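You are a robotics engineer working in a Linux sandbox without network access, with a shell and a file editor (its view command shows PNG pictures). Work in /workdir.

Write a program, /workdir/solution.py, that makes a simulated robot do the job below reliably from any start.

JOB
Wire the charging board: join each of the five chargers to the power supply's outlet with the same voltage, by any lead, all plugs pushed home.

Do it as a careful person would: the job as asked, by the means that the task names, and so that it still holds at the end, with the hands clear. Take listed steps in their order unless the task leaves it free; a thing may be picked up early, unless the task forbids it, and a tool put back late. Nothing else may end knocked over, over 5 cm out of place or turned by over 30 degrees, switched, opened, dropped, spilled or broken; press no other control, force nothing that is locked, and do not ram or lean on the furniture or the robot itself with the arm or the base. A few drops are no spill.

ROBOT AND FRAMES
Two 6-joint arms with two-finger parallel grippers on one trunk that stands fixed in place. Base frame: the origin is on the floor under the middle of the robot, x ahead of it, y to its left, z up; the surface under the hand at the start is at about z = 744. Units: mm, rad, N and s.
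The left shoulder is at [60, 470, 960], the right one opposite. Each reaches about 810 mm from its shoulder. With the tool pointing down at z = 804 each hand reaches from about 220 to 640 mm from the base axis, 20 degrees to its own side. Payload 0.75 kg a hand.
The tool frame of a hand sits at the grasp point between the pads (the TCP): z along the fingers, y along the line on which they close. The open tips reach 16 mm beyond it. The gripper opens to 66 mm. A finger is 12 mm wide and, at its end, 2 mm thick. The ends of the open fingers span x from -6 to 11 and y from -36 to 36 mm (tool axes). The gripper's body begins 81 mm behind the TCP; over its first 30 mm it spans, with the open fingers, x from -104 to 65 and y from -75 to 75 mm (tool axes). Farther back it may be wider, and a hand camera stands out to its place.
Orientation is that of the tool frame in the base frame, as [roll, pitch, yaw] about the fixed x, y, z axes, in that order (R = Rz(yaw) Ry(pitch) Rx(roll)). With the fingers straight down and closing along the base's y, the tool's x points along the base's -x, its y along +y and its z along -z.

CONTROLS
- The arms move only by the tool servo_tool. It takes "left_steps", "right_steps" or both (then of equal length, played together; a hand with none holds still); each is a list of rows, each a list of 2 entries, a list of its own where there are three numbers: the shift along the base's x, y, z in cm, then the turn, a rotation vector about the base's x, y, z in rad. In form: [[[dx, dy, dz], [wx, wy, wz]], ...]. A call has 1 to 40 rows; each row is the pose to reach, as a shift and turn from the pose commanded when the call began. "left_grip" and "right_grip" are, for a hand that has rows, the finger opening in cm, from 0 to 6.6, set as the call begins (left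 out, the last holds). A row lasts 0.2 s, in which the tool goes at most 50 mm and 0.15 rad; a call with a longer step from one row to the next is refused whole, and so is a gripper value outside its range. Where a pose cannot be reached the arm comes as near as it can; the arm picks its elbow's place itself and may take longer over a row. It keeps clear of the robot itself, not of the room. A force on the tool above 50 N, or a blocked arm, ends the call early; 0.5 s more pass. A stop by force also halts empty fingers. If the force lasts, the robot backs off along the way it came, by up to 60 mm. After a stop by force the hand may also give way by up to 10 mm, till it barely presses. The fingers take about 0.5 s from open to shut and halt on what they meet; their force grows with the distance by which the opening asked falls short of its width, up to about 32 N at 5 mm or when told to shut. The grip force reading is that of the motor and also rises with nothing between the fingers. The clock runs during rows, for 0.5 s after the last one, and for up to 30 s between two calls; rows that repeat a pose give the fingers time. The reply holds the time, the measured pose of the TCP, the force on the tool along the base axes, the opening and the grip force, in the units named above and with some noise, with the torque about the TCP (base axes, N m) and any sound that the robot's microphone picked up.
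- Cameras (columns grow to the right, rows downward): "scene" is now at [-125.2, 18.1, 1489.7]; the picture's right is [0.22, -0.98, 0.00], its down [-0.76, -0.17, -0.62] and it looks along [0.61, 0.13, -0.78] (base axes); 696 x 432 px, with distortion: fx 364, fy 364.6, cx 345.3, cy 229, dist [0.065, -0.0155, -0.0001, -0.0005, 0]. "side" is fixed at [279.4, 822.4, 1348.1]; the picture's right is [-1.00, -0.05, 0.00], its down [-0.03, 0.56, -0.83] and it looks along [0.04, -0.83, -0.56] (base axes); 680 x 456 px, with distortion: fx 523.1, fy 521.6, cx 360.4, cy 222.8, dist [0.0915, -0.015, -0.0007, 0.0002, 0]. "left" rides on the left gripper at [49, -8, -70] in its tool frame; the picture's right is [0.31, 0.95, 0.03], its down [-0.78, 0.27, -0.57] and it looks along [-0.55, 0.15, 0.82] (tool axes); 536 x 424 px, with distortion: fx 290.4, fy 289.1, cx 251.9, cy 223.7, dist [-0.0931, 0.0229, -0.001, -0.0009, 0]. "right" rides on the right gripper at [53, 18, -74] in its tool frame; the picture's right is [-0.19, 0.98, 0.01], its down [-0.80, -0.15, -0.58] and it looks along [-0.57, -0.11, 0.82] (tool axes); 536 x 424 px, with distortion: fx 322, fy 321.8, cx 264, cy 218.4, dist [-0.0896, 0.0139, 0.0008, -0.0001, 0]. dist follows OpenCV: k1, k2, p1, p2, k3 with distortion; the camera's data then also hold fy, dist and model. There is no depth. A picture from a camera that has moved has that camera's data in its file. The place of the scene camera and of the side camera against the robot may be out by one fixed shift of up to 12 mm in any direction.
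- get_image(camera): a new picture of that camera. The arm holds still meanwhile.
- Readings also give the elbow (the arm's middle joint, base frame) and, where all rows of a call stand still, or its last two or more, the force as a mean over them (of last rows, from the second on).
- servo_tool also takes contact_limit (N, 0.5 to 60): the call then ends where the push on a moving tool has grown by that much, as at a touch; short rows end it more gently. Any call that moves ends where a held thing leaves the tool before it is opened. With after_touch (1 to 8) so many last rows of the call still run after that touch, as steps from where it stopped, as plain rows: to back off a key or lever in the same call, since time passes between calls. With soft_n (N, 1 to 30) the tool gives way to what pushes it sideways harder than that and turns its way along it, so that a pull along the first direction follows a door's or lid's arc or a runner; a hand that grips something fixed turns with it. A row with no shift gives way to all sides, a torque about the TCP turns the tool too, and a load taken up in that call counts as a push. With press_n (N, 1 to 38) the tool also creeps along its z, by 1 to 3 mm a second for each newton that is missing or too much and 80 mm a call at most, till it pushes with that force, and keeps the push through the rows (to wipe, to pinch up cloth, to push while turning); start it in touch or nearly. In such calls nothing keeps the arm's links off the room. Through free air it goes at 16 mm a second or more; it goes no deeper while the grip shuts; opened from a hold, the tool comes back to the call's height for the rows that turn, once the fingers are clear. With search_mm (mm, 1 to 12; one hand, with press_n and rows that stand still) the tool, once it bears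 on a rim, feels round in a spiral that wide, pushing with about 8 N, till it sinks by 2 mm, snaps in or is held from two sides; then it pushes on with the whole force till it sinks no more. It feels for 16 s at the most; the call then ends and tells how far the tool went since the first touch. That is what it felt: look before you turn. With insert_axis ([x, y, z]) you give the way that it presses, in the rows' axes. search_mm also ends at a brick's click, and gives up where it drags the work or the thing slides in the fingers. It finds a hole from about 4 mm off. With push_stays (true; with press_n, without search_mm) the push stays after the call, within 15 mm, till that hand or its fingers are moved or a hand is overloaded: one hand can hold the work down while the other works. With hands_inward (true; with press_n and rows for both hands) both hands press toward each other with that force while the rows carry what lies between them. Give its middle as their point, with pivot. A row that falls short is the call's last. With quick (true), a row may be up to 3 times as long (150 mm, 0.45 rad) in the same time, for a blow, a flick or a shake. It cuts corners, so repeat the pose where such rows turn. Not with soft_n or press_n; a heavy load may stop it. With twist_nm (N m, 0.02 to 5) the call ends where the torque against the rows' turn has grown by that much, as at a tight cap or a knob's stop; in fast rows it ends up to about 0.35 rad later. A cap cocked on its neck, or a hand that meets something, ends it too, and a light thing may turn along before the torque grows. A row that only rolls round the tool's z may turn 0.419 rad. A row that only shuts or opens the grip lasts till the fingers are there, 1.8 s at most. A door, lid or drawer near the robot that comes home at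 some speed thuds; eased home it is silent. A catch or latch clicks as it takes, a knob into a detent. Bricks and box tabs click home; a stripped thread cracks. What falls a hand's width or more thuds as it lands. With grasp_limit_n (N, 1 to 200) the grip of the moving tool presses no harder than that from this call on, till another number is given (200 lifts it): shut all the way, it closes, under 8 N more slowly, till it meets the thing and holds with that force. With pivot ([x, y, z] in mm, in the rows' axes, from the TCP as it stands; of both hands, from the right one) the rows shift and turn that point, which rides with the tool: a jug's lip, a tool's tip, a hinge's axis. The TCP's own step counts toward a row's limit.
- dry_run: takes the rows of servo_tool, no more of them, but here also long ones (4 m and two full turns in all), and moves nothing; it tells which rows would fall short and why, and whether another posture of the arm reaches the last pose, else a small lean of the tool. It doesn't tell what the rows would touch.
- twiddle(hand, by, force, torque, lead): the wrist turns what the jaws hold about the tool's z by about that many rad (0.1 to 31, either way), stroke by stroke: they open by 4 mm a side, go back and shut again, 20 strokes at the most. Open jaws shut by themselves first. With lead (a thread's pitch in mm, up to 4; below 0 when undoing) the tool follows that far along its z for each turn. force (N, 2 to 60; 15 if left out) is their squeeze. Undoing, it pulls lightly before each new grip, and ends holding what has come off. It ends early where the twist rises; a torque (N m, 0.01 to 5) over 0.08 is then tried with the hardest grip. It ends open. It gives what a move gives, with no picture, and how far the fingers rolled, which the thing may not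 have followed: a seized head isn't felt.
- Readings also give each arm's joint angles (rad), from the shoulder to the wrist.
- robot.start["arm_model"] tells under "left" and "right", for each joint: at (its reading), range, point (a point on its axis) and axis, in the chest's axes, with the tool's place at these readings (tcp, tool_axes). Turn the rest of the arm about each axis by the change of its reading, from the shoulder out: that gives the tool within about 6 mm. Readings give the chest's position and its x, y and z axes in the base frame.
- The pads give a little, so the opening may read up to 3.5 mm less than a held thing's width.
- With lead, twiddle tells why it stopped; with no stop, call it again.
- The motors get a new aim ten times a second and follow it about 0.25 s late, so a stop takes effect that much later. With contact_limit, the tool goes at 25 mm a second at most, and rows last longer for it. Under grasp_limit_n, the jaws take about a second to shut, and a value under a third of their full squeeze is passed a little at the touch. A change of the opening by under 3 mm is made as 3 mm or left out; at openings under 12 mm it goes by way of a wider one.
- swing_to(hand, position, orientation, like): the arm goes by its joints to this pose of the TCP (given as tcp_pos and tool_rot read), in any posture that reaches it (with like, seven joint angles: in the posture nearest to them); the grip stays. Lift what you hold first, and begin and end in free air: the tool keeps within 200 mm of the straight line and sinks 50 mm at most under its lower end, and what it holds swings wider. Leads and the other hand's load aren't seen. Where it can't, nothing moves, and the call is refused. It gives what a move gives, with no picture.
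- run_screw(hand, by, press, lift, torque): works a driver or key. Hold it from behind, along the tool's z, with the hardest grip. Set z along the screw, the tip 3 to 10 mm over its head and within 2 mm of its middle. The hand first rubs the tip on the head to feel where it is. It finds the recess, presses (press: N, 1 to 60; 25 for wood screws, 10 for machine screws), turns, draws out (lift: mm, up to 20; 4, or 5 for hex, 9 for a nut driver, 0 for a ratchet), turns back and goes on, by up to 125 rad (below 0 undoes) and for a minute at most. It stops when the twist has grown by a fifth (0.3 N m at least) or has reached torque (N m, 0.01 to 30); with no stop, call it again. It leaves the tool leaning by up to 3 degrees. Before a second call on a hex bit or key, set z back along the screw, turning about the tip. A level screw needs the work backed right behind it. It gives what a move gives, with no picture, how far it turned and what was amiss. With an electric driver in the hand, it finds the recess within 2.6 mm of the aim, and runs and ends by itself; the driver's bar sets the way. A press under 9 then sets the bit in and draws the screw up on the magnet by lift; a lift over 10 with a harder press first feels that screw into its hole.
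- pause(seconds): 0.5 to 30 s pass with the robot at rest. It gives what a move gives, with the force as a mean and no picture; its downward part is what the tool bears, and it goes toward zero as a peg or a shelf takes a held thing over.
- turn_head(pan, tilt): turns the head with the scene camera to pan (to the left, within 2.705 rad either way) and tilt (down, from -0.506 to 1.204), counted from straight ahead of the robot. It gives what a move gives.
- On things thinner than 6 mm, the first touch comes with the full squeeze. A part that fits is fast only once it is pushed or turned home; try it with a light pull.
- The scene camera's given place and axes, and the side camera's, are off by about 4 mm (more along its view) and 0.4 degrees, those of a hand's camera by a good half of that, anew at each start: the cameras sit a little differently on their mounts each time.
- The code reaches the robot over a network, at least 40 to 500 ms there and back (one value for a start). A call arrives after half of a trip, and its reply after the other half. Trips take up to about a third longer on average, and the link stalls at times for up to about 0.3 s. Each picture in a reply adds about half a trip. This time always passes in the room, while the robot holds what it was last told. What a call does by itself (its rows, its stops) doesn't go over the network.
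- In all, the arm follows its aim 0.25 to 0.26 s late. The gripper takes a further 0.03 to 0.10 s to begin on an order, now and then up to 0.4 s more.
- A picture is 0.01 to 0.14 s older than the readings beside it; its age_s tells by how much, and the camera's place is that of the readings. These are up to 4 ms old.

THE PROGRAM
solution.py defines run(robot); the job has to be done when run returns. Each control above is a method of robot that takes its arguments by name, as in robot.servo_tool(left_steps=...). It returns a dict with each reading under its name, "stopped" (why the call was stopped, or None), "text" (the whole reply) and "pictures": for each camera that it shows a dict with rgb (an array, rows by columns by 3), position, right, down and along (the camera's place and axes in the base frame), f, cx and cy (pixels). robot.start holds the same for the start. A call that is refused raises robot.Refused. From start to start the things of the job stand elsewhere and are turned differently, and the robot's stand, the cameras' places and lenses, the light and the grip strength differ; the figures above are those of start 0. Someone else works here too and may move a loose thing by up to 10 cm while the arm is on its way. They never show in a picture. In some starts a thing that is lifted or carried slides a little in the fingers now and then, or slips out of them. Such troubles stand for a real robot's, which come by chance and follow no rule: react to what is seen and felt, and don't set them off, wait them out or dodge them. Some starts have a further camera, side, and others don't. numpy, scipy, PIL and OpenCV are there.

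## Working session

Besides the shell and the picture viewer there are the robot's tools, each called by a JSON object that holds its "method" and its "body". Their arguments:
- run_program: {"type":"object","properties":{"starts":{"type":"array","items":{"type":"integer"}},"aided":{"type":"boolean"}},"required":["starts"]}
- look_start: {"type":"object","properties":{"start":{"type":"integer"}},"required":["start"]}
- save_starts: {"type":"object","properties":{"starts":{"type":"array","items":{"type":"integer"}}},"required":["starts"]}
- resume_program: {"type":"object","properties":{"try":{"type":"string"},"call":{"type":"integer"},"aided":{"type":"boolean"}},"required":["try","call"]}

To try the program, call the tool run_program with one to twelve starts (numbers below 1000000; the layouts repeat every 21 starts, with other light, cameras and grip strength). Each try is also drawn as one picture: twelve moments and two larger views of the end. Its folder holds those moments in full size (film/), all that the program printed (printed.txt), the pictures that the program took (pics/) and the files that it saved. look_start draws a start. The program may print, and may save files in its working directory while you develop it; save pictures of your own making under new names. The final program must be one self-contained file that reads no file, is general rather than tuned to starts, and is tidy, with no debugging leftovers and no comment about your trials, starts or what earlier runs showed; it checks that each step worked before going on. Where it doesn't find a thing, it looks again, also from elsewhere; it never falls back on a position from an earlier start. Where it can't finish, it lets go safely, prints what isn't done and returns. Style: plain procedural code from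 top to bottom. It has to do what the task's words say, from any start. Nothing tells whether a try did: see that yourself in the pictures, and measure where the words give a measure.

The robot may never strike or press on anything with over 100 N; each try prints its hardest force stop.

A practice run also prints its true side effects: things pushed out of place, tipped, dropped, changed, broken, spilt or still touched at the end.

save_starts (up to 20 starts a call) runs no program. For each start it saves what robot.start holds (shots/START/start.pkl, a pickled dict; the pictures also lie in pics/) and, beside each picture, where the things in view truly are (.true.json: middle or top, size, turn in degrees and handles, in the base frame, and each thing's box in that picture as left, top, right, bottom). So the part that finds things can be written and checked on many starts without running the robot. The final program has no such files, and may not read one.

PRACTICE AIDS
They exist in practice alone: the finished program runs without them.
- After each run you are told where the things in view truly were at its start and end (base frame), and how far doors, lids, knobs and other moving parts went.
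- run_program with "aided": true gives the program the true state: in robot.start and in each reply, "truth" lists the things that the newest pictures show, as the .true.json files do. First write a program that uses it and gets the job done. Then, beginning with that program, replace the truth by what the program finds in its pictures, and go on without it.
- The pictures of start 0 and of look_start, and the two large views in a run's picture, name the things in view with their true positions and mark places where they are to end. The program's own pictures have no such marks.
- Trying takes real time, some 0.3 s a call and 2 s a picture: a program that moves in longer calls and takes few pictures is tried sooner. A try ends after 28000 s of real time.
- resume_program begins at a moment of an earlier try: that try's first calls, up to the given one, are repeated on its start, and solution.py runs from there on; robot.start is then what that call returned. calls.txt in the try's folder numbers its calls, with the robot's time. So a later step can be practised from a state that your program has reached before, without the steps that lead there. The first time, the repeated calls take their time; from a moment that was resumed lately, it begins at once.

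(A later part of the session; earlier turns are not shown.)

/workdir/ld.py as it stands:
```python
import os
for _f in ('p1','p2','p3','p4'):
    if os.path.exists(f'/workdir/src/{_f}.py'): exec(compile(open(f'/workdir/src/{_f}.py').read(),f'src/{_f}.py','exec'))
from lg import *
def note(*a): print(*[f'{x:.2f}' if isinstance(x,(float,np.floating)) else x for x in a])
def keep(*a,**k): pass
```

{"method": "run_program", "body": {"starts": [64,69,70,72,78,79,80,81], "aided": true}}

```text
start 64: the program ran to its end; ended at 930 s after 491 calls; force stops 0; side effects: none; picture: runs/021_start64/film.png
truly, at the start (base frame, mm): black lead middle [296.0, -136.0, 743.0]; black barrel plug middle [258.0, 77.0, 747.0], turned -126.0 degrees; black barrel plug middle [276.0, -352.0, 747.0], turned -117.0 degrees; red lead middle [389.0, -151.0, 744.0]; red barrel plug middle [338.0, 58.0, 747.0], turned 179.0 degrees; red barrel plug middle [364.0, -342.0, 747.0], turned -146.0 degrees; white lead middle [415.0, -207.0, 745.0]; white barrel plug middle [374.0, -23.0, 747.0], turned 143.0 degrees; white barrel plug middle [403.0, -417.0, 747.0], turned -46.0 degrees; blue lead middle [428.0, -94.0, 743.0]; blue barrel plug middle [413.0, 126.0, 747.0], turned 169.0 degrees; blue barrel plug middle [443.0, -314.0, 747.0], turned 23.0 degrees; yellow lead middle [498.0, -222.0, 743.0]; yellow barrel plug middle [457.0, -8.0, 747.0], turned -111.0 degrees; yellow barrel plug middle [485.0, -439.0, 747.0], turned 27.0 degrees; insert box middle [316.0, -454.0, 762.0], turned -45.0 degrees
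truly, at the end (base frame, mm): black lead middle [426.0, -282.0, 757.0]; black barrel plug middle [520.0, -153.0, 776.0], turned -90.0 degrees; black barrel plug middle [526.0, -413.0, 776.0], turned 92.0 degrees; red lead middle [418.0, 3.0, 758.0]; red barrel plug middle [513.0, 137.0, 776.0], turned -145.0 degrees; red barrel plug middle [519.0, -113.0, 776.0], turned 121.0 degrees; white lead middle [425.0, -213.0, 758.0]; white barrel plug middle [518.0, -74.0, 776.0], turned 107.0 degrees; white barrel plug middle [524.0, -338.0, 776.0], turned 92.0 degrees; blue lead middle [421.0, -78.0, 757.0]; blue barrel plug middle [515.0, 47.0, 776.0], turned 98.0 degrees; blue barrel plug middle [521.0, -193.0, 776.0], turned -149.0 degrees; yellow lead middle [418.0, -156.0, 755.0]; yellow barrel plug middle [517.0, -34.0, 776.0], turned -94.0 degrees; yellow barrel plug middle [522.0, -263.0, 776.0], turned 94.0 degrees; insert box middle [315.0, -540.0, 762.0], turned -97.0 degrees

start 69: the program ran to its end; ended at 2203 s after 1157 calls; force stops 0; side effects: none; picture: runs/021_start69/film.png
truly, at the start (base frame, mm): black lead middle [256.0, -85.0, 739.0]; black barrel plug middle [336.0, 107.0, 742.0], turned 118.0 degrees; black barrel plug middle [225.0, -300.0, 742.0], turned -31.0 degrees; red lead middle [405.0, -106.0, 740.0]; red barrel plug middle [360.0, 90.0, 743.0], turned 158.0 degrees; red barrel plug middle [421.0, -320.0, 742.0], turned 161.0 degrees; white lead middle [350.0, -226.0, 739.0]; white barrel plug middle [345.0, -11.0, 742.0], turned 153.0 degrees; white barrel plug middle [296.0, -421.0, 742.0], turned -79.0 degrees; blue lead middle [394.0, -243.0, 739.0]; blue barrel plug middle [370.0, -26.0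, 742.0], turned -123.0 degrees; blue barrel plug middle [416.0, -461.0, 742.0], turned 52.0 degrees; yellow lead middle [407.0, -163.0, 740.0]; yellow barrel plug middle [461.0, 46.0, 742.0], turned 162.0 degrees; yellow barrel plug middle [375.0, -379.0, 742.0], turned -77.0 degrees; insert box middle [331.0, -538.0, 758.0], turned -105.0 degrees
truly, at the end (base frame, mm): black lead middle [251.0, -406.0, 730.0]; black barrel plug middle [443.0, -473.0, 771.0], turned -98.0 degrees; black barrel plug middle [145.0, -359.0, 590.0], turned 167.0 degrees; red lead middle [396.0, -53.0, 752.0]; red barrel plug middle [499.0, 74.0, 771.0], turned 122.0 degrees; red barrel plug middle [474.0, -175.0, 771.0], turned 92.0 degrees; white lead middle [369.0, -260.0, 754.0]; white barrel plug middle [478.0, -138.0, 771.0], turned -96.0 degrees; white barrel plug middle [451.0, -399.0, 771.0], turned 84.0 degrees; blue lead middle [381.0, -128.0, 752.0]; blue barrel plug middle [490.0, -16.0, 771.0], turned -96.0 degrees; blue barrel plug middle [466.0, -250.0, 771.0], turned 129.0 degrees; yellow lead middle [376.0, -187.0, 757.0]; yellow barrel plug middle [481.0, -100.0, 771.0], turned -86.0 degrees; yellow barrel plug middle [458.0, -324.0, 771.0], turned -96.0 degrees; insert box middle [331.0, -538.0, 758.0], turned -105.0 degrees
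Not done: the red charger is not joined to its outlet.

start 70: the program ran to its end; ended at 697 s after 424 calls; force stops 0; side effects: none; picture: runs/021_start70/film.png
truly, at the start (base frame, mm): black lead middle [331.0, 81.0, 750.0]; black barrel plug middle [289.0, 295.0, 753.0], turned 146.0 degrees; black barrel plug middle [325.0, -136.0, 753.0], turned -64.0 degrees; red lead middle [412.0, 92.0, 749.0]; red barrel plug middle [414.0, 313.0, 753.0], turned -137.0 degrees; red barrel plug middle [410.0, -128.0, 753.0], turned 69.0 degrees; white lead middle [371.0, -20.0, 749.0]; white barrel plug middle [380.0, 199.0, 753.0], turned 134.0 degrees; white barrel plug middle [363.0, -241.0, 753.0], turned -53.0 degrees; blue lead middle [441.0, -35.0, 749.0]; blue barrel plug middle [425.0, 183.0, 753.0], turned 156.0 degrees; blue barrel plug middle [413.0, -245.0, 753.0], turned -42.0 degrees; yellow lead middle [467.0, 37.0, 750.0]; yellow barrel plug middle [441.0, 253.0, 753.0], turned 143.0 degrees; yellow barrel plug middle [482.0, -177.0, 753.0], turned -51.0 degrees; lock cylinder middle [363.0, 495.0, 769.0], turned -87.0 degrees
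truly, at the end (base frame, mm): black lead middle [433.0, -130.0, 764.0]; black barrel plug middle [521.0, 9.0, 782.0], turned 93.0 degrees; black barrel plug middle [536.0, -252.0, 783.0], turned 164.0 degrees; red lead middle [413.0, 166.0, 765.0]; red barrel plug middle [505.0, 297.0, 783.0], turned 126.0 degrees; red barrel plug middle [519.0, 48.0, 783.0], turned -101.0 degrees; white lead middle [429.0, -49.0, 765.0]; white barrel plug middle [517.0, 88.0, 783.0], turned -108.0 degrees; white barrel plug middle [532.0, -177.0, 782.0], turned -141.0 degrees; blue lead middle [419.0, 6.0, 763.0]; blue barrel plug middle [515.0, 127.0, 782.0], turned -148.0 degrees; blue barrel plug middle [528.0, -102.0, 782.0], turned 150.0 degrees; yellow lead middle [418.0, 77.0, 762.0]; yellow barrel plug middle [510.0, 208.0, 783.0], turned 180.0 degrees; yellow barrel plug middle [524.0, -31.0, 782.0], turned -90.0 degrees; left case latch middle [554.0, -599.0, 959.0], turned to 85.0 degrees (shut 0.0, open 85.0)
truly, parts that move: left case latch turns from 0 (shut) to 85 (open) degrees: 85 at the start, 85 to 85 on the way, 85 at the end

start 72: the program ran to its end; ended at 1909 s after 1117 calls; force stops 0; side effects: none; picture: runs/021_start72/film.png
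truly, at the start (base frame, mm): black lead middle [266.0, -203.0, 748.0]; black barrel plug middle [256.0, 14.0, 752.0], turned 133.0 degrees; black barrel plug middle [252.0, -418.0, 752.0], turned -110.0 degrees; red lead middle [328.0, -37.0, 748.0]; red barrel plug middle [372.0, 154.0, 752.0], turned 103.0 degrees; red barrel plug middle [309.0, -238.0, 752.0], turned -86.0 degrees; white lead middle [407.0, -146.0, 750.0]; white barrel plug middle [357.0, 42.0, 752.0], turned 146.0 degrees; white barrel plug middle [331.0, -337.0, 752.0], turned -85.0 degrees; blue lead middle [420.0, -110.0, 748.0]; blue barrel plug middle [430.0, 110.0, 752.0], turned -131.0 degrees; blue barrel plug middle [399.0, -329.0, 752.0], turned 67.0 degrees; yellow lead middle [441.0, -251.0, 748.0]; yellow barrel plug middle [458.0, -39.0, 752.0], turned 125.0 degrees; yellow barrel plug middle [390.0, -454.0, 752.0], turned -72.0 degrees; insert box middle [350.0, -479.0, 767.0], turned -91.0 degrees
truly, at the end (base frame, mm): black lead middle [383.0, -295.0, 763.0]; black barrel plug middle [491.0, -175.0, 782.0], turned -7.0 degrees; black barrel plug middle [468.0, -434.0, 782.0], turned 83.0 degrees; red lead middle [409.0, -4.0, 768.0]; red barrel plug middle [518.0, 113.0, 782.0], turned 158.0 degrees; red barrel plug middle [495.0, -136.0, 781.0], turned 163.0 degrees; white lead middle [376.0, -197.0, 755.0]; white barrel plug middle [361.0, 19.0, 752.0], turned -172.0 degrees; white barrel plug middle [475.0, -360.0, 782.0], turned 76.0 degrees; blue lead middle [398.0, -87.0, 764.0]; blue barrel plug middle [509.0, 24.0, 782.0], turned 89.0 degrees; blue barrel plug middle [488.0, -215.0, 782.0], turned 129.0 degrees; yellow lead middle [390.0, -164.0, 762.0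]; yellow barrel plug middle [502.0, -56.0, 782.0], turned 120.0 degrees; yellow barrel plug middle [481.0, -285.0, 782.0], turned 120.0 degrees; insert box middle [350.0, -479.0, 767.0], turned -91.0 degrees
Not done: the blue charger is not joined to its outlet.

start 78: the program ran to its end; ended at 1115 s after 510 calls; force stops 0; side effects: none; picture: runs/021_start78/film.png
truly, at the start (base frame, mm): black lead middle [268.0, 30.0, 748.0]; black barrel plug middle [266.0, 230.0, 751.0], turned 117.0 degrees; black barrel plug middle [304.0, -149.0, 752.0], turned -145.0 degrees; red lead middle [392.0, 94.0, 748.0]; red barrel plug middle [368.0, 297.0, 751.0], turned 54.0 degrees; red barrel plug middle [363.0, -108.0, 751.0], turned -33.0 degrees; white lead middle [364.0, 13.0, 749.0]; white barrel plug middle [339.0, 210.0, 751.0], turned 143.0 degrees; white barrel plug middle [336.0, -201.0, 751.0], turned -165.0 degrees; blue lead middle [481.0, 32.0, 748.0]; blue barrel plug middle [470.0, 241.0, 751.0], turned 120.0 degrees; blue barrel plug middle [455.0, -172.0, 751.0], turned -116.0 degrees; yellow lead middle [433.0, -83.0, 748.0]; yellow barrel plug middle [424.0, 115.0, 751.0], turned 158.0 degrees; yellow barrel plug middle [458.0, -278.0, 751.0], turned -122.0 degrees; insert box middle [284.0, -335.0, 767.0], turned -67.0 degrees
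truly, at the end (base frame, mm): black lead middle [401.0, -145.0, 762.0]; black barrel plug middle [500.0, -13.0, 781.0], turned -91.0 degrees; black barrel plug middle [493.0, -273.0, 781.0], turned 58.0 degrees; red lead middle [409.0, 145.0, 763.0]; red barrel plug middle [507.0, 277.0, 781.0], turned -143.0 degrees; red barrel plug middle [501.0, 27.0, 781.0], turned 89.0 degrees; white lead middle [402.0, -63.0, 764.0]; white barrel plug middle [502.0, 66.0, 781.0], turned -131.0 degrees; white barrel plug middle [495.0, -198.0, 781.0], turned 175.0 degrees; blue lead middle [404.0, 63.0, 761.0]; blue barrel plug middle [505.0, 187.0, 781.0], turned -174.0 degrees; blue barrel plug middle [499.0, -52.0, 781.0], turned 82.0 degrees; yellow lead middle [398.0, -8.0, 760.0]; yellow barrel plug middle [503.0, 106.0, 781.0], turned -143.0 degrees; yellow barrel plug middle [497.0, -123.0, 781.0], turned 123.0 degrees; left case latch middle [517.0, -665.0, 957.0], turned to 85.0 degrees (shut 0.0, open 85.0)
truly, parts that move: left case latch turns from 0 (shut) to 85 (open) degrees: 85 at the start, 85 to 85 on the way, 85 at the end

start 79: the program ran to its end; ended at 805 s after 469 calls; force stops 0; side effects: none; picture: runs/021_start79/film.png
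truly, at the start (base frame, mm): black lead middle [296.0, -134.0, 735.0]; black barrel plug middle [329.0, 73.0, 738.0], turned 120.0 degrees; black barrel plug middle [301.0, -352.0, 738.0], turned -150.0 degrees; red lead middle [390.0, 37.0, 735.0]; red barrel plug middle [364.0, 231.0, 738.0], turned 105.0 degrees; red barrel plug middle [390.0, -179.0, 738.0], turned -56.0 degrees; white lead middle [369.0, -85.0, 737.0]; white barrel plug middle [345.0, 119.0, 739.0], turned 134.0 degrees; white barrel plug middle [357.0, -303.0, 738.0], turned -78.0 degrees; blue lead middle [454.0, -84.0, 737.0]; blue barrel plug middle [479.0, 127.0, 738.0], turned 150.0 degrees; blue barrel plug middle [474.0, -296.0, 738.0], turned 135.0 degrees; yellow lead middle [476.0, -32.0, 735.0]; yellow barrel plug middle [488.0, 164.0, 738.0], turned 98.0 degrees; yellow barrel plug middle [467.0, -245.0, 738.0], turned 42.0 degrees; insert box middle [394.0, -380.0, 754.0], turned -78.0 degrees
truly, at the end (base frame, mm): black lead middle [410.0, -202.0, 750.0]; black barrel plug middle [513.0, -72.0, 768.0], turned 87.0 degrees; black barrel plug middle [498.0, -333.0, 767.0], turned 88.0 degrees; red lead middle [424.0, 98.0, 749.0]; red barrel plug middle [529.0, 216.0, 767.0], turned -122.0 degrees; red barrel plug middle [515.0, -34.0, 767.0], turned -100.0 degrees; white lead middle [414.0, -120.0, 751.0]; white barrel plug middle [517.0, 4.0, 767.0], turned 87.0 degrees; white barrel plug middle [502.0, -258.0, 767.0], turned 112.0 degrees; blue lead middle [413.0, -72.0, 747.0]; blue barrel plug middle [519.0, 42.0, 767.0], turned 90.0 degrees; blue barrel plug middle [506.0, -184.0, 767.0], turned 155.0 degrees; yellow lead middle [417.0, 14.0, 747.0]; yellow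 barrel plug middle [524.0, 126.0, 767.0], turned -123.0 degrees; yellow barrel plug middle [511.0, -110.0, 767.0], turned 126.0 degrees; left case latch middle [545.0, -667.0, 976.0], turned to 85.0 degrees (shut 0.0, open 85.0)
truly, parts that move: left case latch turns from 0 (shut) to 85 (open) degrees: 85 at the start, 85 to 85 on the way, 85 at the end

start 80: the program ran to its end; ended at 1094 s after 565 calls; force stops 0; side effects: none; picture: runs/021_start80/film.png
truly, at the start (base frame, mm): black lead middle [351.0, 16.0, 748.0]; black barrel plug middle [353.0, 236.0, 749.0], turned 41.0 degrees; black barrel plug middle [344.0, -204.0, 750.0], turned -93.0 degrees; red lead middle [339.0, -58.0, 751.0]; red barrel plug middle [305.0, 151.0, 749.0], turned 122.0 degrees; red barrel plug middle [329.0, -273.0, 749.0], turned -147.0 degrees; white lead middle [469.0, 5.0, 748.0]; white barrel plug middle [488.0, 195.0, 751.0], turned 144.0 degrees; white barrel plug middle [432.0, -208.0, 750.0], turned 173.0 degrees; blue lead middle [420.0, -28.0, 746.0]; blue barrel plug middle [403.0, 186.0, 749.0], turned -143.0 degrees; blue barrel plug middle [376.0, -241.0, 749.0], turned 38.0 degrees; yellow lead middle [479.0, -62.0, 748.0]; yellow barrel plug middle [477.0, 157.0, 755.0], turned -7.0 degrees; yellow barrel plug middle [460.0, -281.0, 749.0], turned -2.0 degrees; insert box middle [399.0, -391.0, 764.0], turned -64.0 degrees
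truly, at the end (base frame, mm): black lead middle [466.0, 22.0, 777.0]; black barrel plug middle [535.0, 187.0, 779.0], turned -137.0 degrees; black barrel plug middle [514.0, -61.0, 779.0], turned -1.0 degrees; red lead middle [428.0, -162.0, 767.0]; red barrel plug middle [517.0, -22.0, 779.0], turned -94.0 degrees; red barrel plug middle [495.0, -285.0, 779.0], turned 151.0 degrees; white lead middle [447.0, -100.0, 762.0]; white barrel plug middle [521.0, 18.0, 779.0], turned 85.0 degrees; white barrel plug middle [501.0, -211.0, 779.0], turned 85.0 degrees; blue lead middle [418.0, -8.0, 759.0]; blue barrel plug middle [528.0, 98.0, 779.0], turned -150.0 degrees; blue barrel plug middle [507.0, -140.0, 779.0], turned 149.0 degrees; yellow lead middle [405.0, -222.0, 758.0]; yellow barrel plug middle [511.0, -101.0, 779.0], turned -61.0 degrees; yellow barrel plug middle [489.0, -360.0, 779.0], turned 86.0 degrees; left case latch middle [539.0, -676.0, 982.0], turned to 85.0 degrees (shut 0.0, open 85.0)
truly, parts that move: left case latch turns from 0 (shut) to 85 (open) degrees: 85 at the start, 85 to 85 on the way, 85 at the end

start 81: the program ran to its end; ended at 1005 s after 472 calls; force stops 0; side effects: none; picture: runs/021_start81/film.png
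truly, at the start (base frame, mm): black lead middle [320.0, 112.0, 744.0]; black barrel plug middle [286.0, 319.0, 747.0], turned 172.0 degrees; black barrel plug middle [290.0, -75.0, 747.0], turned -156.0 degrees; red lead middle [338.0, 150.0, 745.0]; red barrel plug middle [373.0, 353.0, 747.0], turned 151.0 degrees; red barrel plug middle [352.0, -56.0, 747.0], turned -110.0 degrees; white lead middle [402.0, 145.0, 745.0]; white barrel plug middle [418.0, 363.0, 747.0], turned 36.0 degrees; white barrel plug middle [397.0, -72.0, 747.0], turned -45.0 degrees; blue lead middle [393.0, 31.0, 744.0]; blue barrel plug middle [378.0, 246.0, 747.0], turned 158.0 degrees; blue barrel plug middle [426.0, -185.0, 747.0], turned -11.0 degrees; yellow lead middle [435.0, 111.0, 744.0]; yellow barrel plug middle [478.0, 319.0, 747.0], turned 142.0 degrees; yellow barrel plug middle [460.0, -103.0, 747.0], turned -2.0 degrees; insert box middle [377.0, -321.0, 763.0], turned -109.0 degrees
truly, at the end (base frame, mm): black lead middle [466.0, -102.0, 760.0]; black barrel plug middle [532.0, 42.0, 775.0], turned -86.0 degrees; black barrel plug middle [551.0, -220.0, 775.0], turned -44.0 degrees; red lead middle [445.0, -27.0, 759.0]; red barrel plug middle [526.0, 116.0, 775.0], turned -124.0 degrees; red barrel plug middle [545.0, -145.0, 775.0], turned 165.0 degrees; white lead middle [422.0, 196.0, 757.0]; white barrel plug middle [510.0, 328.0, 775.0], turned -89.0 degrees; white barrel plug middle [529.0, 79.0, 775.0], turned -88.0 degrees; blue lead middle [425.0, 116.0, 758.0]; blue barrel plug middle [517.0, 238.0, 775.0], turned 178.0 degrees; blue barrel plug middle [535.0, 5.0, 775.0], turned -86.0 degrees; yellow lead middle [430.0, 36.0, 756.0]; yellow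 barrel plug middle [524.0, 153.0, 775.0], turned -128.0 degrees; yellow barrel plug middle [540.0, -71.0, 775.0], turned -88.0 degrees; lock cylinder middle [365.0, 523.0, 765.0], turned -86.0 degrees
```

```bash
cd /workdir && ls && wc -l src/*.py && python3 ev.py runs/021_start69 runs/021_start72 | cut -c1-330
```

```text
A.npy
A.pkl
D0.pkl
P.pkl
S40.pkl
__pycache__
b1.py
c1.py
c2.py
d1.py
d2.py
d3.py
e1.py
e2.py
e3.py
e4.py
e5.py
e6.py
e7.py
e8.py
e9.py
ev.py
f1.py
f2.py
g1.py
g2.py
g3.py
g4.py
g5.py
g6.py
g7.py
g8.py
geo.py
h1.py
h2.py
h3.py
h4.py
h5.py
h6.py
h7.py
h8.py
h9.py
i1.py
i2.py
j1.py
j2.py
j3.py
j4.py
j5.py
j6.py
j7.py
j8.py
j9.py
jd.py
k1.py
k2.py
ld.py
lg.py
lib0.py
lib1.py
libx.py
mk.sh
mkd.sh
mkf.sh
mont.py
ns.sh
nt.sh
pics
runs
shots
solution.py
src
src_016
src_018
start0
sub.py
v
   36 src/dev.py
   17 src/devt.py
  361 src/p1.py
  307 src/p2.py
  229 src/p3.py
  495 src/p4.py
   43 src/x1.py
   19 src/x2.py
 1507 total
== runs/021_start69 pairs False out 309.7 z-range 181 BAD steps 40 gaps [] forces  20+0.4 20+-0.5 20+0.1 20+0.4 20+0.4 24+0.4 16+1.0 24+0.4 16+0.6
  [344] black to 9 [-423 130] yaw 2.79 s0.61 | fit 0.12 moved [4.64 19.2 -2.03] dyaw 0.20 pitch 0.01
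  [391] black to 5 [-257 216] yaw 2.79 s0.25 | fit 0.17 moved [6.76 4.92 -0.48] dyaw 0.06 pitch 0.01
  [401] sweep
  [418] black to 5 [-423 130] yaw 2.79 s0.64 | fit 0.15 moved [14.42 16.81 -0.79] dyaw 0.21 pitch -0.01
  [429] black to 5 [-428 200] yaw 0.00 s0.31 | fit 0.42 moved [-3.94 29.71 -0.38] dyaw -0.72 pitch 0.00
  [439] sweep
  [456] black to 5 [-257 216] yaw 2.79 s0.23 | fit 0.15 moved [23.27 -2.09 -1.7] dyaw -0.26 pitch 0.00
  [466] black to 5 [-459 148] yaw -1.75 s0.34 | fit 0.00 moved [1.16 2.33 -0.13] dyaw 0.05 pitch 0.00
  [476] sweep
  [493] black to 5 [-459 148] yaw -1.75 s0.35 | fit 0.00 moved [-2.85 6.3 3.36] dyaw -0.29 pitch -0.01
  [503] sweep
  [520] black to 5 [-428 200] yaw 0.00 s0.30 | fit 0.32 moved [-4.82 31.05 0.54] dyaw -0.72 pitch 0.00
  [530] sweep
  [547] black to 5 [-423 132] yaw 2.79 s0.63 | fit 0.13 moved [17.97 16.1 -1.6] dyaw 0.26 pitch -0.00
  [558] sweep
  [575] black to 5 [-257 216] yaw 2.79 s0.24 | fit 0.17 moved [10.37 3.73 0.31] dyaw -0.06 pitch 0.00
  [585] sweep
  [602] black to 5 [-428 200] yaw 0.00 s0.30 | fit 0.38 moved [-12.32 31.88 -5.29] dyaw 2.85 pitch -0.01
  [612] sweep
  [629] black to 5 [-423 130] yaw 2.79 s0.65 | fit 0.10 moved [18.89 15.18 -2.43] dyaw 0.17 pitch 0.00
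  [640] sweep
  [657] black to 5 [-459 148] yaw -1.75 s0.33 | fit 0.00 moved [0.85 2.45 -1.16] dyaw 0.08 pitch 0.01
  [667] sweep
  [684] black to 5 [-257 216] yaw 2.79 s0.25 | fit 0.16 moved [11.38 3.82 0.93] dyaw -0.14 pitch -0.01
  [694] sweep
  [711] black to 5 [-459 148] yaw -1.75 s0.34 | fit 0.00 moved [-39.34 9.09 -0.54] dyaw 0.74 pitch -0.00
  [721] sweep
  [738] black to 5 [-428 200] yaw 0.00 s0.30 | fit 0.31 moved [-12.76 32.09 -7.36] dyaw 2.76 pitch 0.02
  [748] sweep
  [765] black to 5 [-425 134] yaw 2.97 s0.63 | fit 0.07 moved [15.33 26.25 -0.42] dyaw -0.37 pitch -0.00
  [776] sweep
  [793] black to 5 [-260 220] yaw 2.97 s0.25 | fit 0.12 moved [15.02 6.73 0.25] dyaw -0.44 pitch 0.00
  [803] sweep
  [820] black to 5 [-459 148] yaw -1.75 s0.35 | fit 0.00 moved [0.77 -0.37 0.34] dyaw 0.08 pitch -0.00
  [830] sweep
  [847] black to 5 [-423 132] yaw 2.79 s0.63 | fit 0.14 moved [19.52 15.64 -1.29] dyaw 0.25 pitch 0.00
  [858] sweep
  [875] black to 5 [-428 200] yaw 0.00 s0.30 | fit 0.21 moved [-1.17 30.89 -0.85] dyaw -0.71 pitch 0.01
  [885] sweep
  [902] black to 5 [-260 220] yaw 2.97 s0.24 | fit 0.13 moved [22.08 3.41 -0.64] dyaw -0.49 pitch -0.00
  [912] sweep
  [929] black to 5 [-428 200] yaw 0.00 s0.31 | fit 0.30 moved [-3.74 30.7 0.2] dyaw -0.69 pitch -0.00
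  [939] sweep
  [956] black to 5 [-423 132] yaw 2.79 s0.62 | fit 0.12 moved [18.26 15.98 -1.24] dyaw 0.24 pitch -0.00
  [967] sweep
  [984] black to 5 [-459 148] yaw -1.75 s0.34 | fit 0.00 moved [-4.3 2.94 1.45] dyaw -0.18 pitch 0.01
  [994] sweep
  [1011] black to 5 [-459 148] yaw -1.75 s0.35 | fit 0.12 moved [-35.95 -0.18 -2.92] dyaw 0.46 pitch 0.03
  [1021] sweep
  [1038] black to 5 [-260 220] yaw 2.97 s0.23 | fit 0.14 moved [18.87 4.49 -0.23] dyaw -0.45 pitch -0.00
  [1048] sweep
  [1065] black to 5 [-428 200] yaw 0.00 s0.29 | fit 0.35 moved [-2.33 28.98 0.22] dyaw -0.57 pitch 0.01
  [1075] sweep
  [1092] black to 5 [-423 130] yaw 2.79 s0.61 | fit 0.10 moved [16.19 16. -2.01] dyaw 0.27 pitch -0.00
  [1103] sweep
  [1120] black to 5 [-459 148] yaw -1.75 s0.34 | fit 0.00 moved [0.33 2.03 -0.56] dyaw 0.05 pitch 0.00
  [1130] sweep
  [1147] black to 5 [-256 220] yaw 2.79 s0.24 | fit 0.16 moved [15.31 1.38 -0.56] dyaw 0.01 pitch -0.01 | 
== runs/021_start72 pairs False out 147.6 z-range 30 BAD steps 40 gaps [] forces  20+0.6 24+0.5 16+1.1 16+0.2 20+0.7 16+1.0 16+0.4 24+1.8 20+0.4
  [197] blue to 6 [-200 94] yaw -1.75 s1.11 | hold r behind 1 room [12. 1.]   | cl 10.80 h 4.21 lat -2.82 | lay at [-140 145] 0
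  [333] white to 3 [-45 153] yaw 1.92 s0.32 | fit -0.01 moved [-3.51 -16.05 0.43] dyaw -3.14 pitch 0.00
  [343] white to 3 [-71 137] yaw -1.05 s0.29 | fit 0.03 moved [10.37 -38.08 -1.81] dyaw -0.13 pitch -0.01
  [353] white to 3 [-158 114] yaw 1.92 s0.21 | fit 0.09 moved [25.17 -43. 0.87] dyaw 0.42 pitch -0.00
  [363] white to 3 [147 159] yaw 1.57 s0.22 | fit 0.17 moved [-1.72 -3.46 1.07] dyaw -0.02 pitch -0.00
  [373] white to 3 [-419 142] yaw 1.22 s0.22 | fit 0.00 moved [9.64 -5.71 0.09] dyaw -0.17 pitch 0.00
  [383] sweep
  [400] white to 3 [148 160] yaw 1.57 s0.54 | fit 0.19 moved [-1.15 -4.7 1.] dyaw -0.01 pitch 0.01
  [410] sweep
  [427] white to 3 [-45 153] yaw 1.92 s0.32 | fit 0.07 moved [9.01 -41.32 -0.05] dyaw 2.99 pitch 0.00
  [437] sweep
  [454] white to 3 [148 160] yaw 1.57 s0.54 | fit 0.19 moved [-1.09 -4.63 1.03] dyaw -0.01 pitch 0.00
  [464] sweep
  [481] white to 3 [-71 137] yaw -1.05 s0.29 | fit 0.05 moved [-18.01 43.28 -1.67] dyaw 2.96 pitch 0.01
  [491] sweep
  [580] sweep
  [597] white to 3 [-156 114] yaw 1.92 s0.21 | fit 0.05 moved [-10.15 14.08 2.2] dyaw -0.01 pitch -0.01
  [607] sweep
  [624] white to 3 [-45 153] yaw 1.92 s0.30 | fit 0.04 moved [10.93 -15.91 -1.3] dyaw -3.07 pitch 0.01
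  [634] white to 3 [-444 172] yaw 2.44 s0.24 | fit 0.15 moved [-27.78 14.06 2.16] dyaw -0.55 pitch -0.00
  [645] sweep
  [662] white to 3 [-425 144] yaw 1.22 s0.23 | fit 0.00 moved [2.77 -6.01 -0.16] dyaw 0.11 pitch 0.00
  [672] white to 3 [-484 155] yaw 2.97 s0.23 | fit 0.10 moved [-30.79 -32.82 0.44] dyaw -1.28 pitch -0.00
  [683] sweep
  [700] white to 3 [148 160] yaw 1.57 s0.53 | fit 0.17 moved [-1.02 -5.14 1.57] dyaw -0.01 pitch -0.00
  [710] sweep
  [727] white to 3 [-156 114] yaw 1.92 s0.23 | fit 0.16 moved [-2.12 -10.55 -0.12] dyaw 0.13 pitch -0.01
  [737] sweep
  [754] white to 3 [-43 153] yaw 1.92 s0.31 | fit 0.07 moved [-4.73 12.59 -3.13] dyaw -0.39 pitch -0.03
  [764] sweep
  [781] white to 3 [-68 141] yaw -1.22 s0.31 | fit 0.05 moved [-0.65 11.61 -1.43] dyaw 0.02 pitch -0.01
  [791] sweep
  [808] white to 3 [-156 114] yaw 1.92 s0.22 | fit 0.05 moved [-10.15 13.7 2.26] dyaw -0.02 pitch -0.00
  [818] sweep
  [835] white to 3 [-444 172] yaw 2.44 s0.23 | fit 0.11 moved [-30.37 19.55 0.86] dyaw -0.44 pitch -0.00
  [846] sweep
  [863] white to 3 [146 160] yaw 1.57 s0.53 | fit 0.17 moved [-1.05 -2.88 1.03] dyaw -0.01 pitch -0.01
  [873] sweep
  [890] white to 3 [-443 168] yaw -2.79 s0.25 | fit 0.00 moved [-36.86 12.45 11.54] dyaw -1.31 pitch -0.02
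  [901] sweep
  [918] white to 3 [-64 146] yaw -1.40 s0.30 | fit 0.01 moved [-10.28 25.71 -0.68] dyaw -2.82 pitch -0.00
  [928] sweep
  [945] white to 3 [-64 144] yaw -1.22 s0.29 | fit 0.01 moved [-12.21 29.94 -0.36] dyaw -3.07 pitch 0.00
  [955] sweep
  [972] white to 3 [-419 144] yaw 1.40 s0.23 | fit 0.00 moved [2.48 1.46 0.22] dyaw -0.09 pitch 0.00
  [982] sweep
  [999] white to 3 [-45 153] yaw 1.92 s0.31 | fit 0.04 moved [11.28 -16.32 -1.35] dyaw -3.06 pitch 0.01
  [1009] sweep
  [1026] white to 3 [148 160] yaw 1.57 s0.54 | fit 0.19 moved [-1.04 -4.77 0.98] dyaw -0.01 pitch 0.00
  [1036] sweep
  [1053] white to 3 [-421 142] yaw 1.05 s0.25 | fit 0.03 moved [36.64 11.54 -0.44] dyaw 2.44 pitch 0.01
  [1063] sweep
  [1080] white to 3 [-423 142] yaw 1.05 s0.23 | fit 0.07 moved [37.24 13.42 -0.24] dyaw 2.55 pitch -0.00
  [1090] sweep
  [1107] white to 3 [-156 114] yaw 1.92 s0.22 | fit 0.04 moved [-10.28 14.09 4.74] dyaw -0.01 pitch 0.02 | 
```

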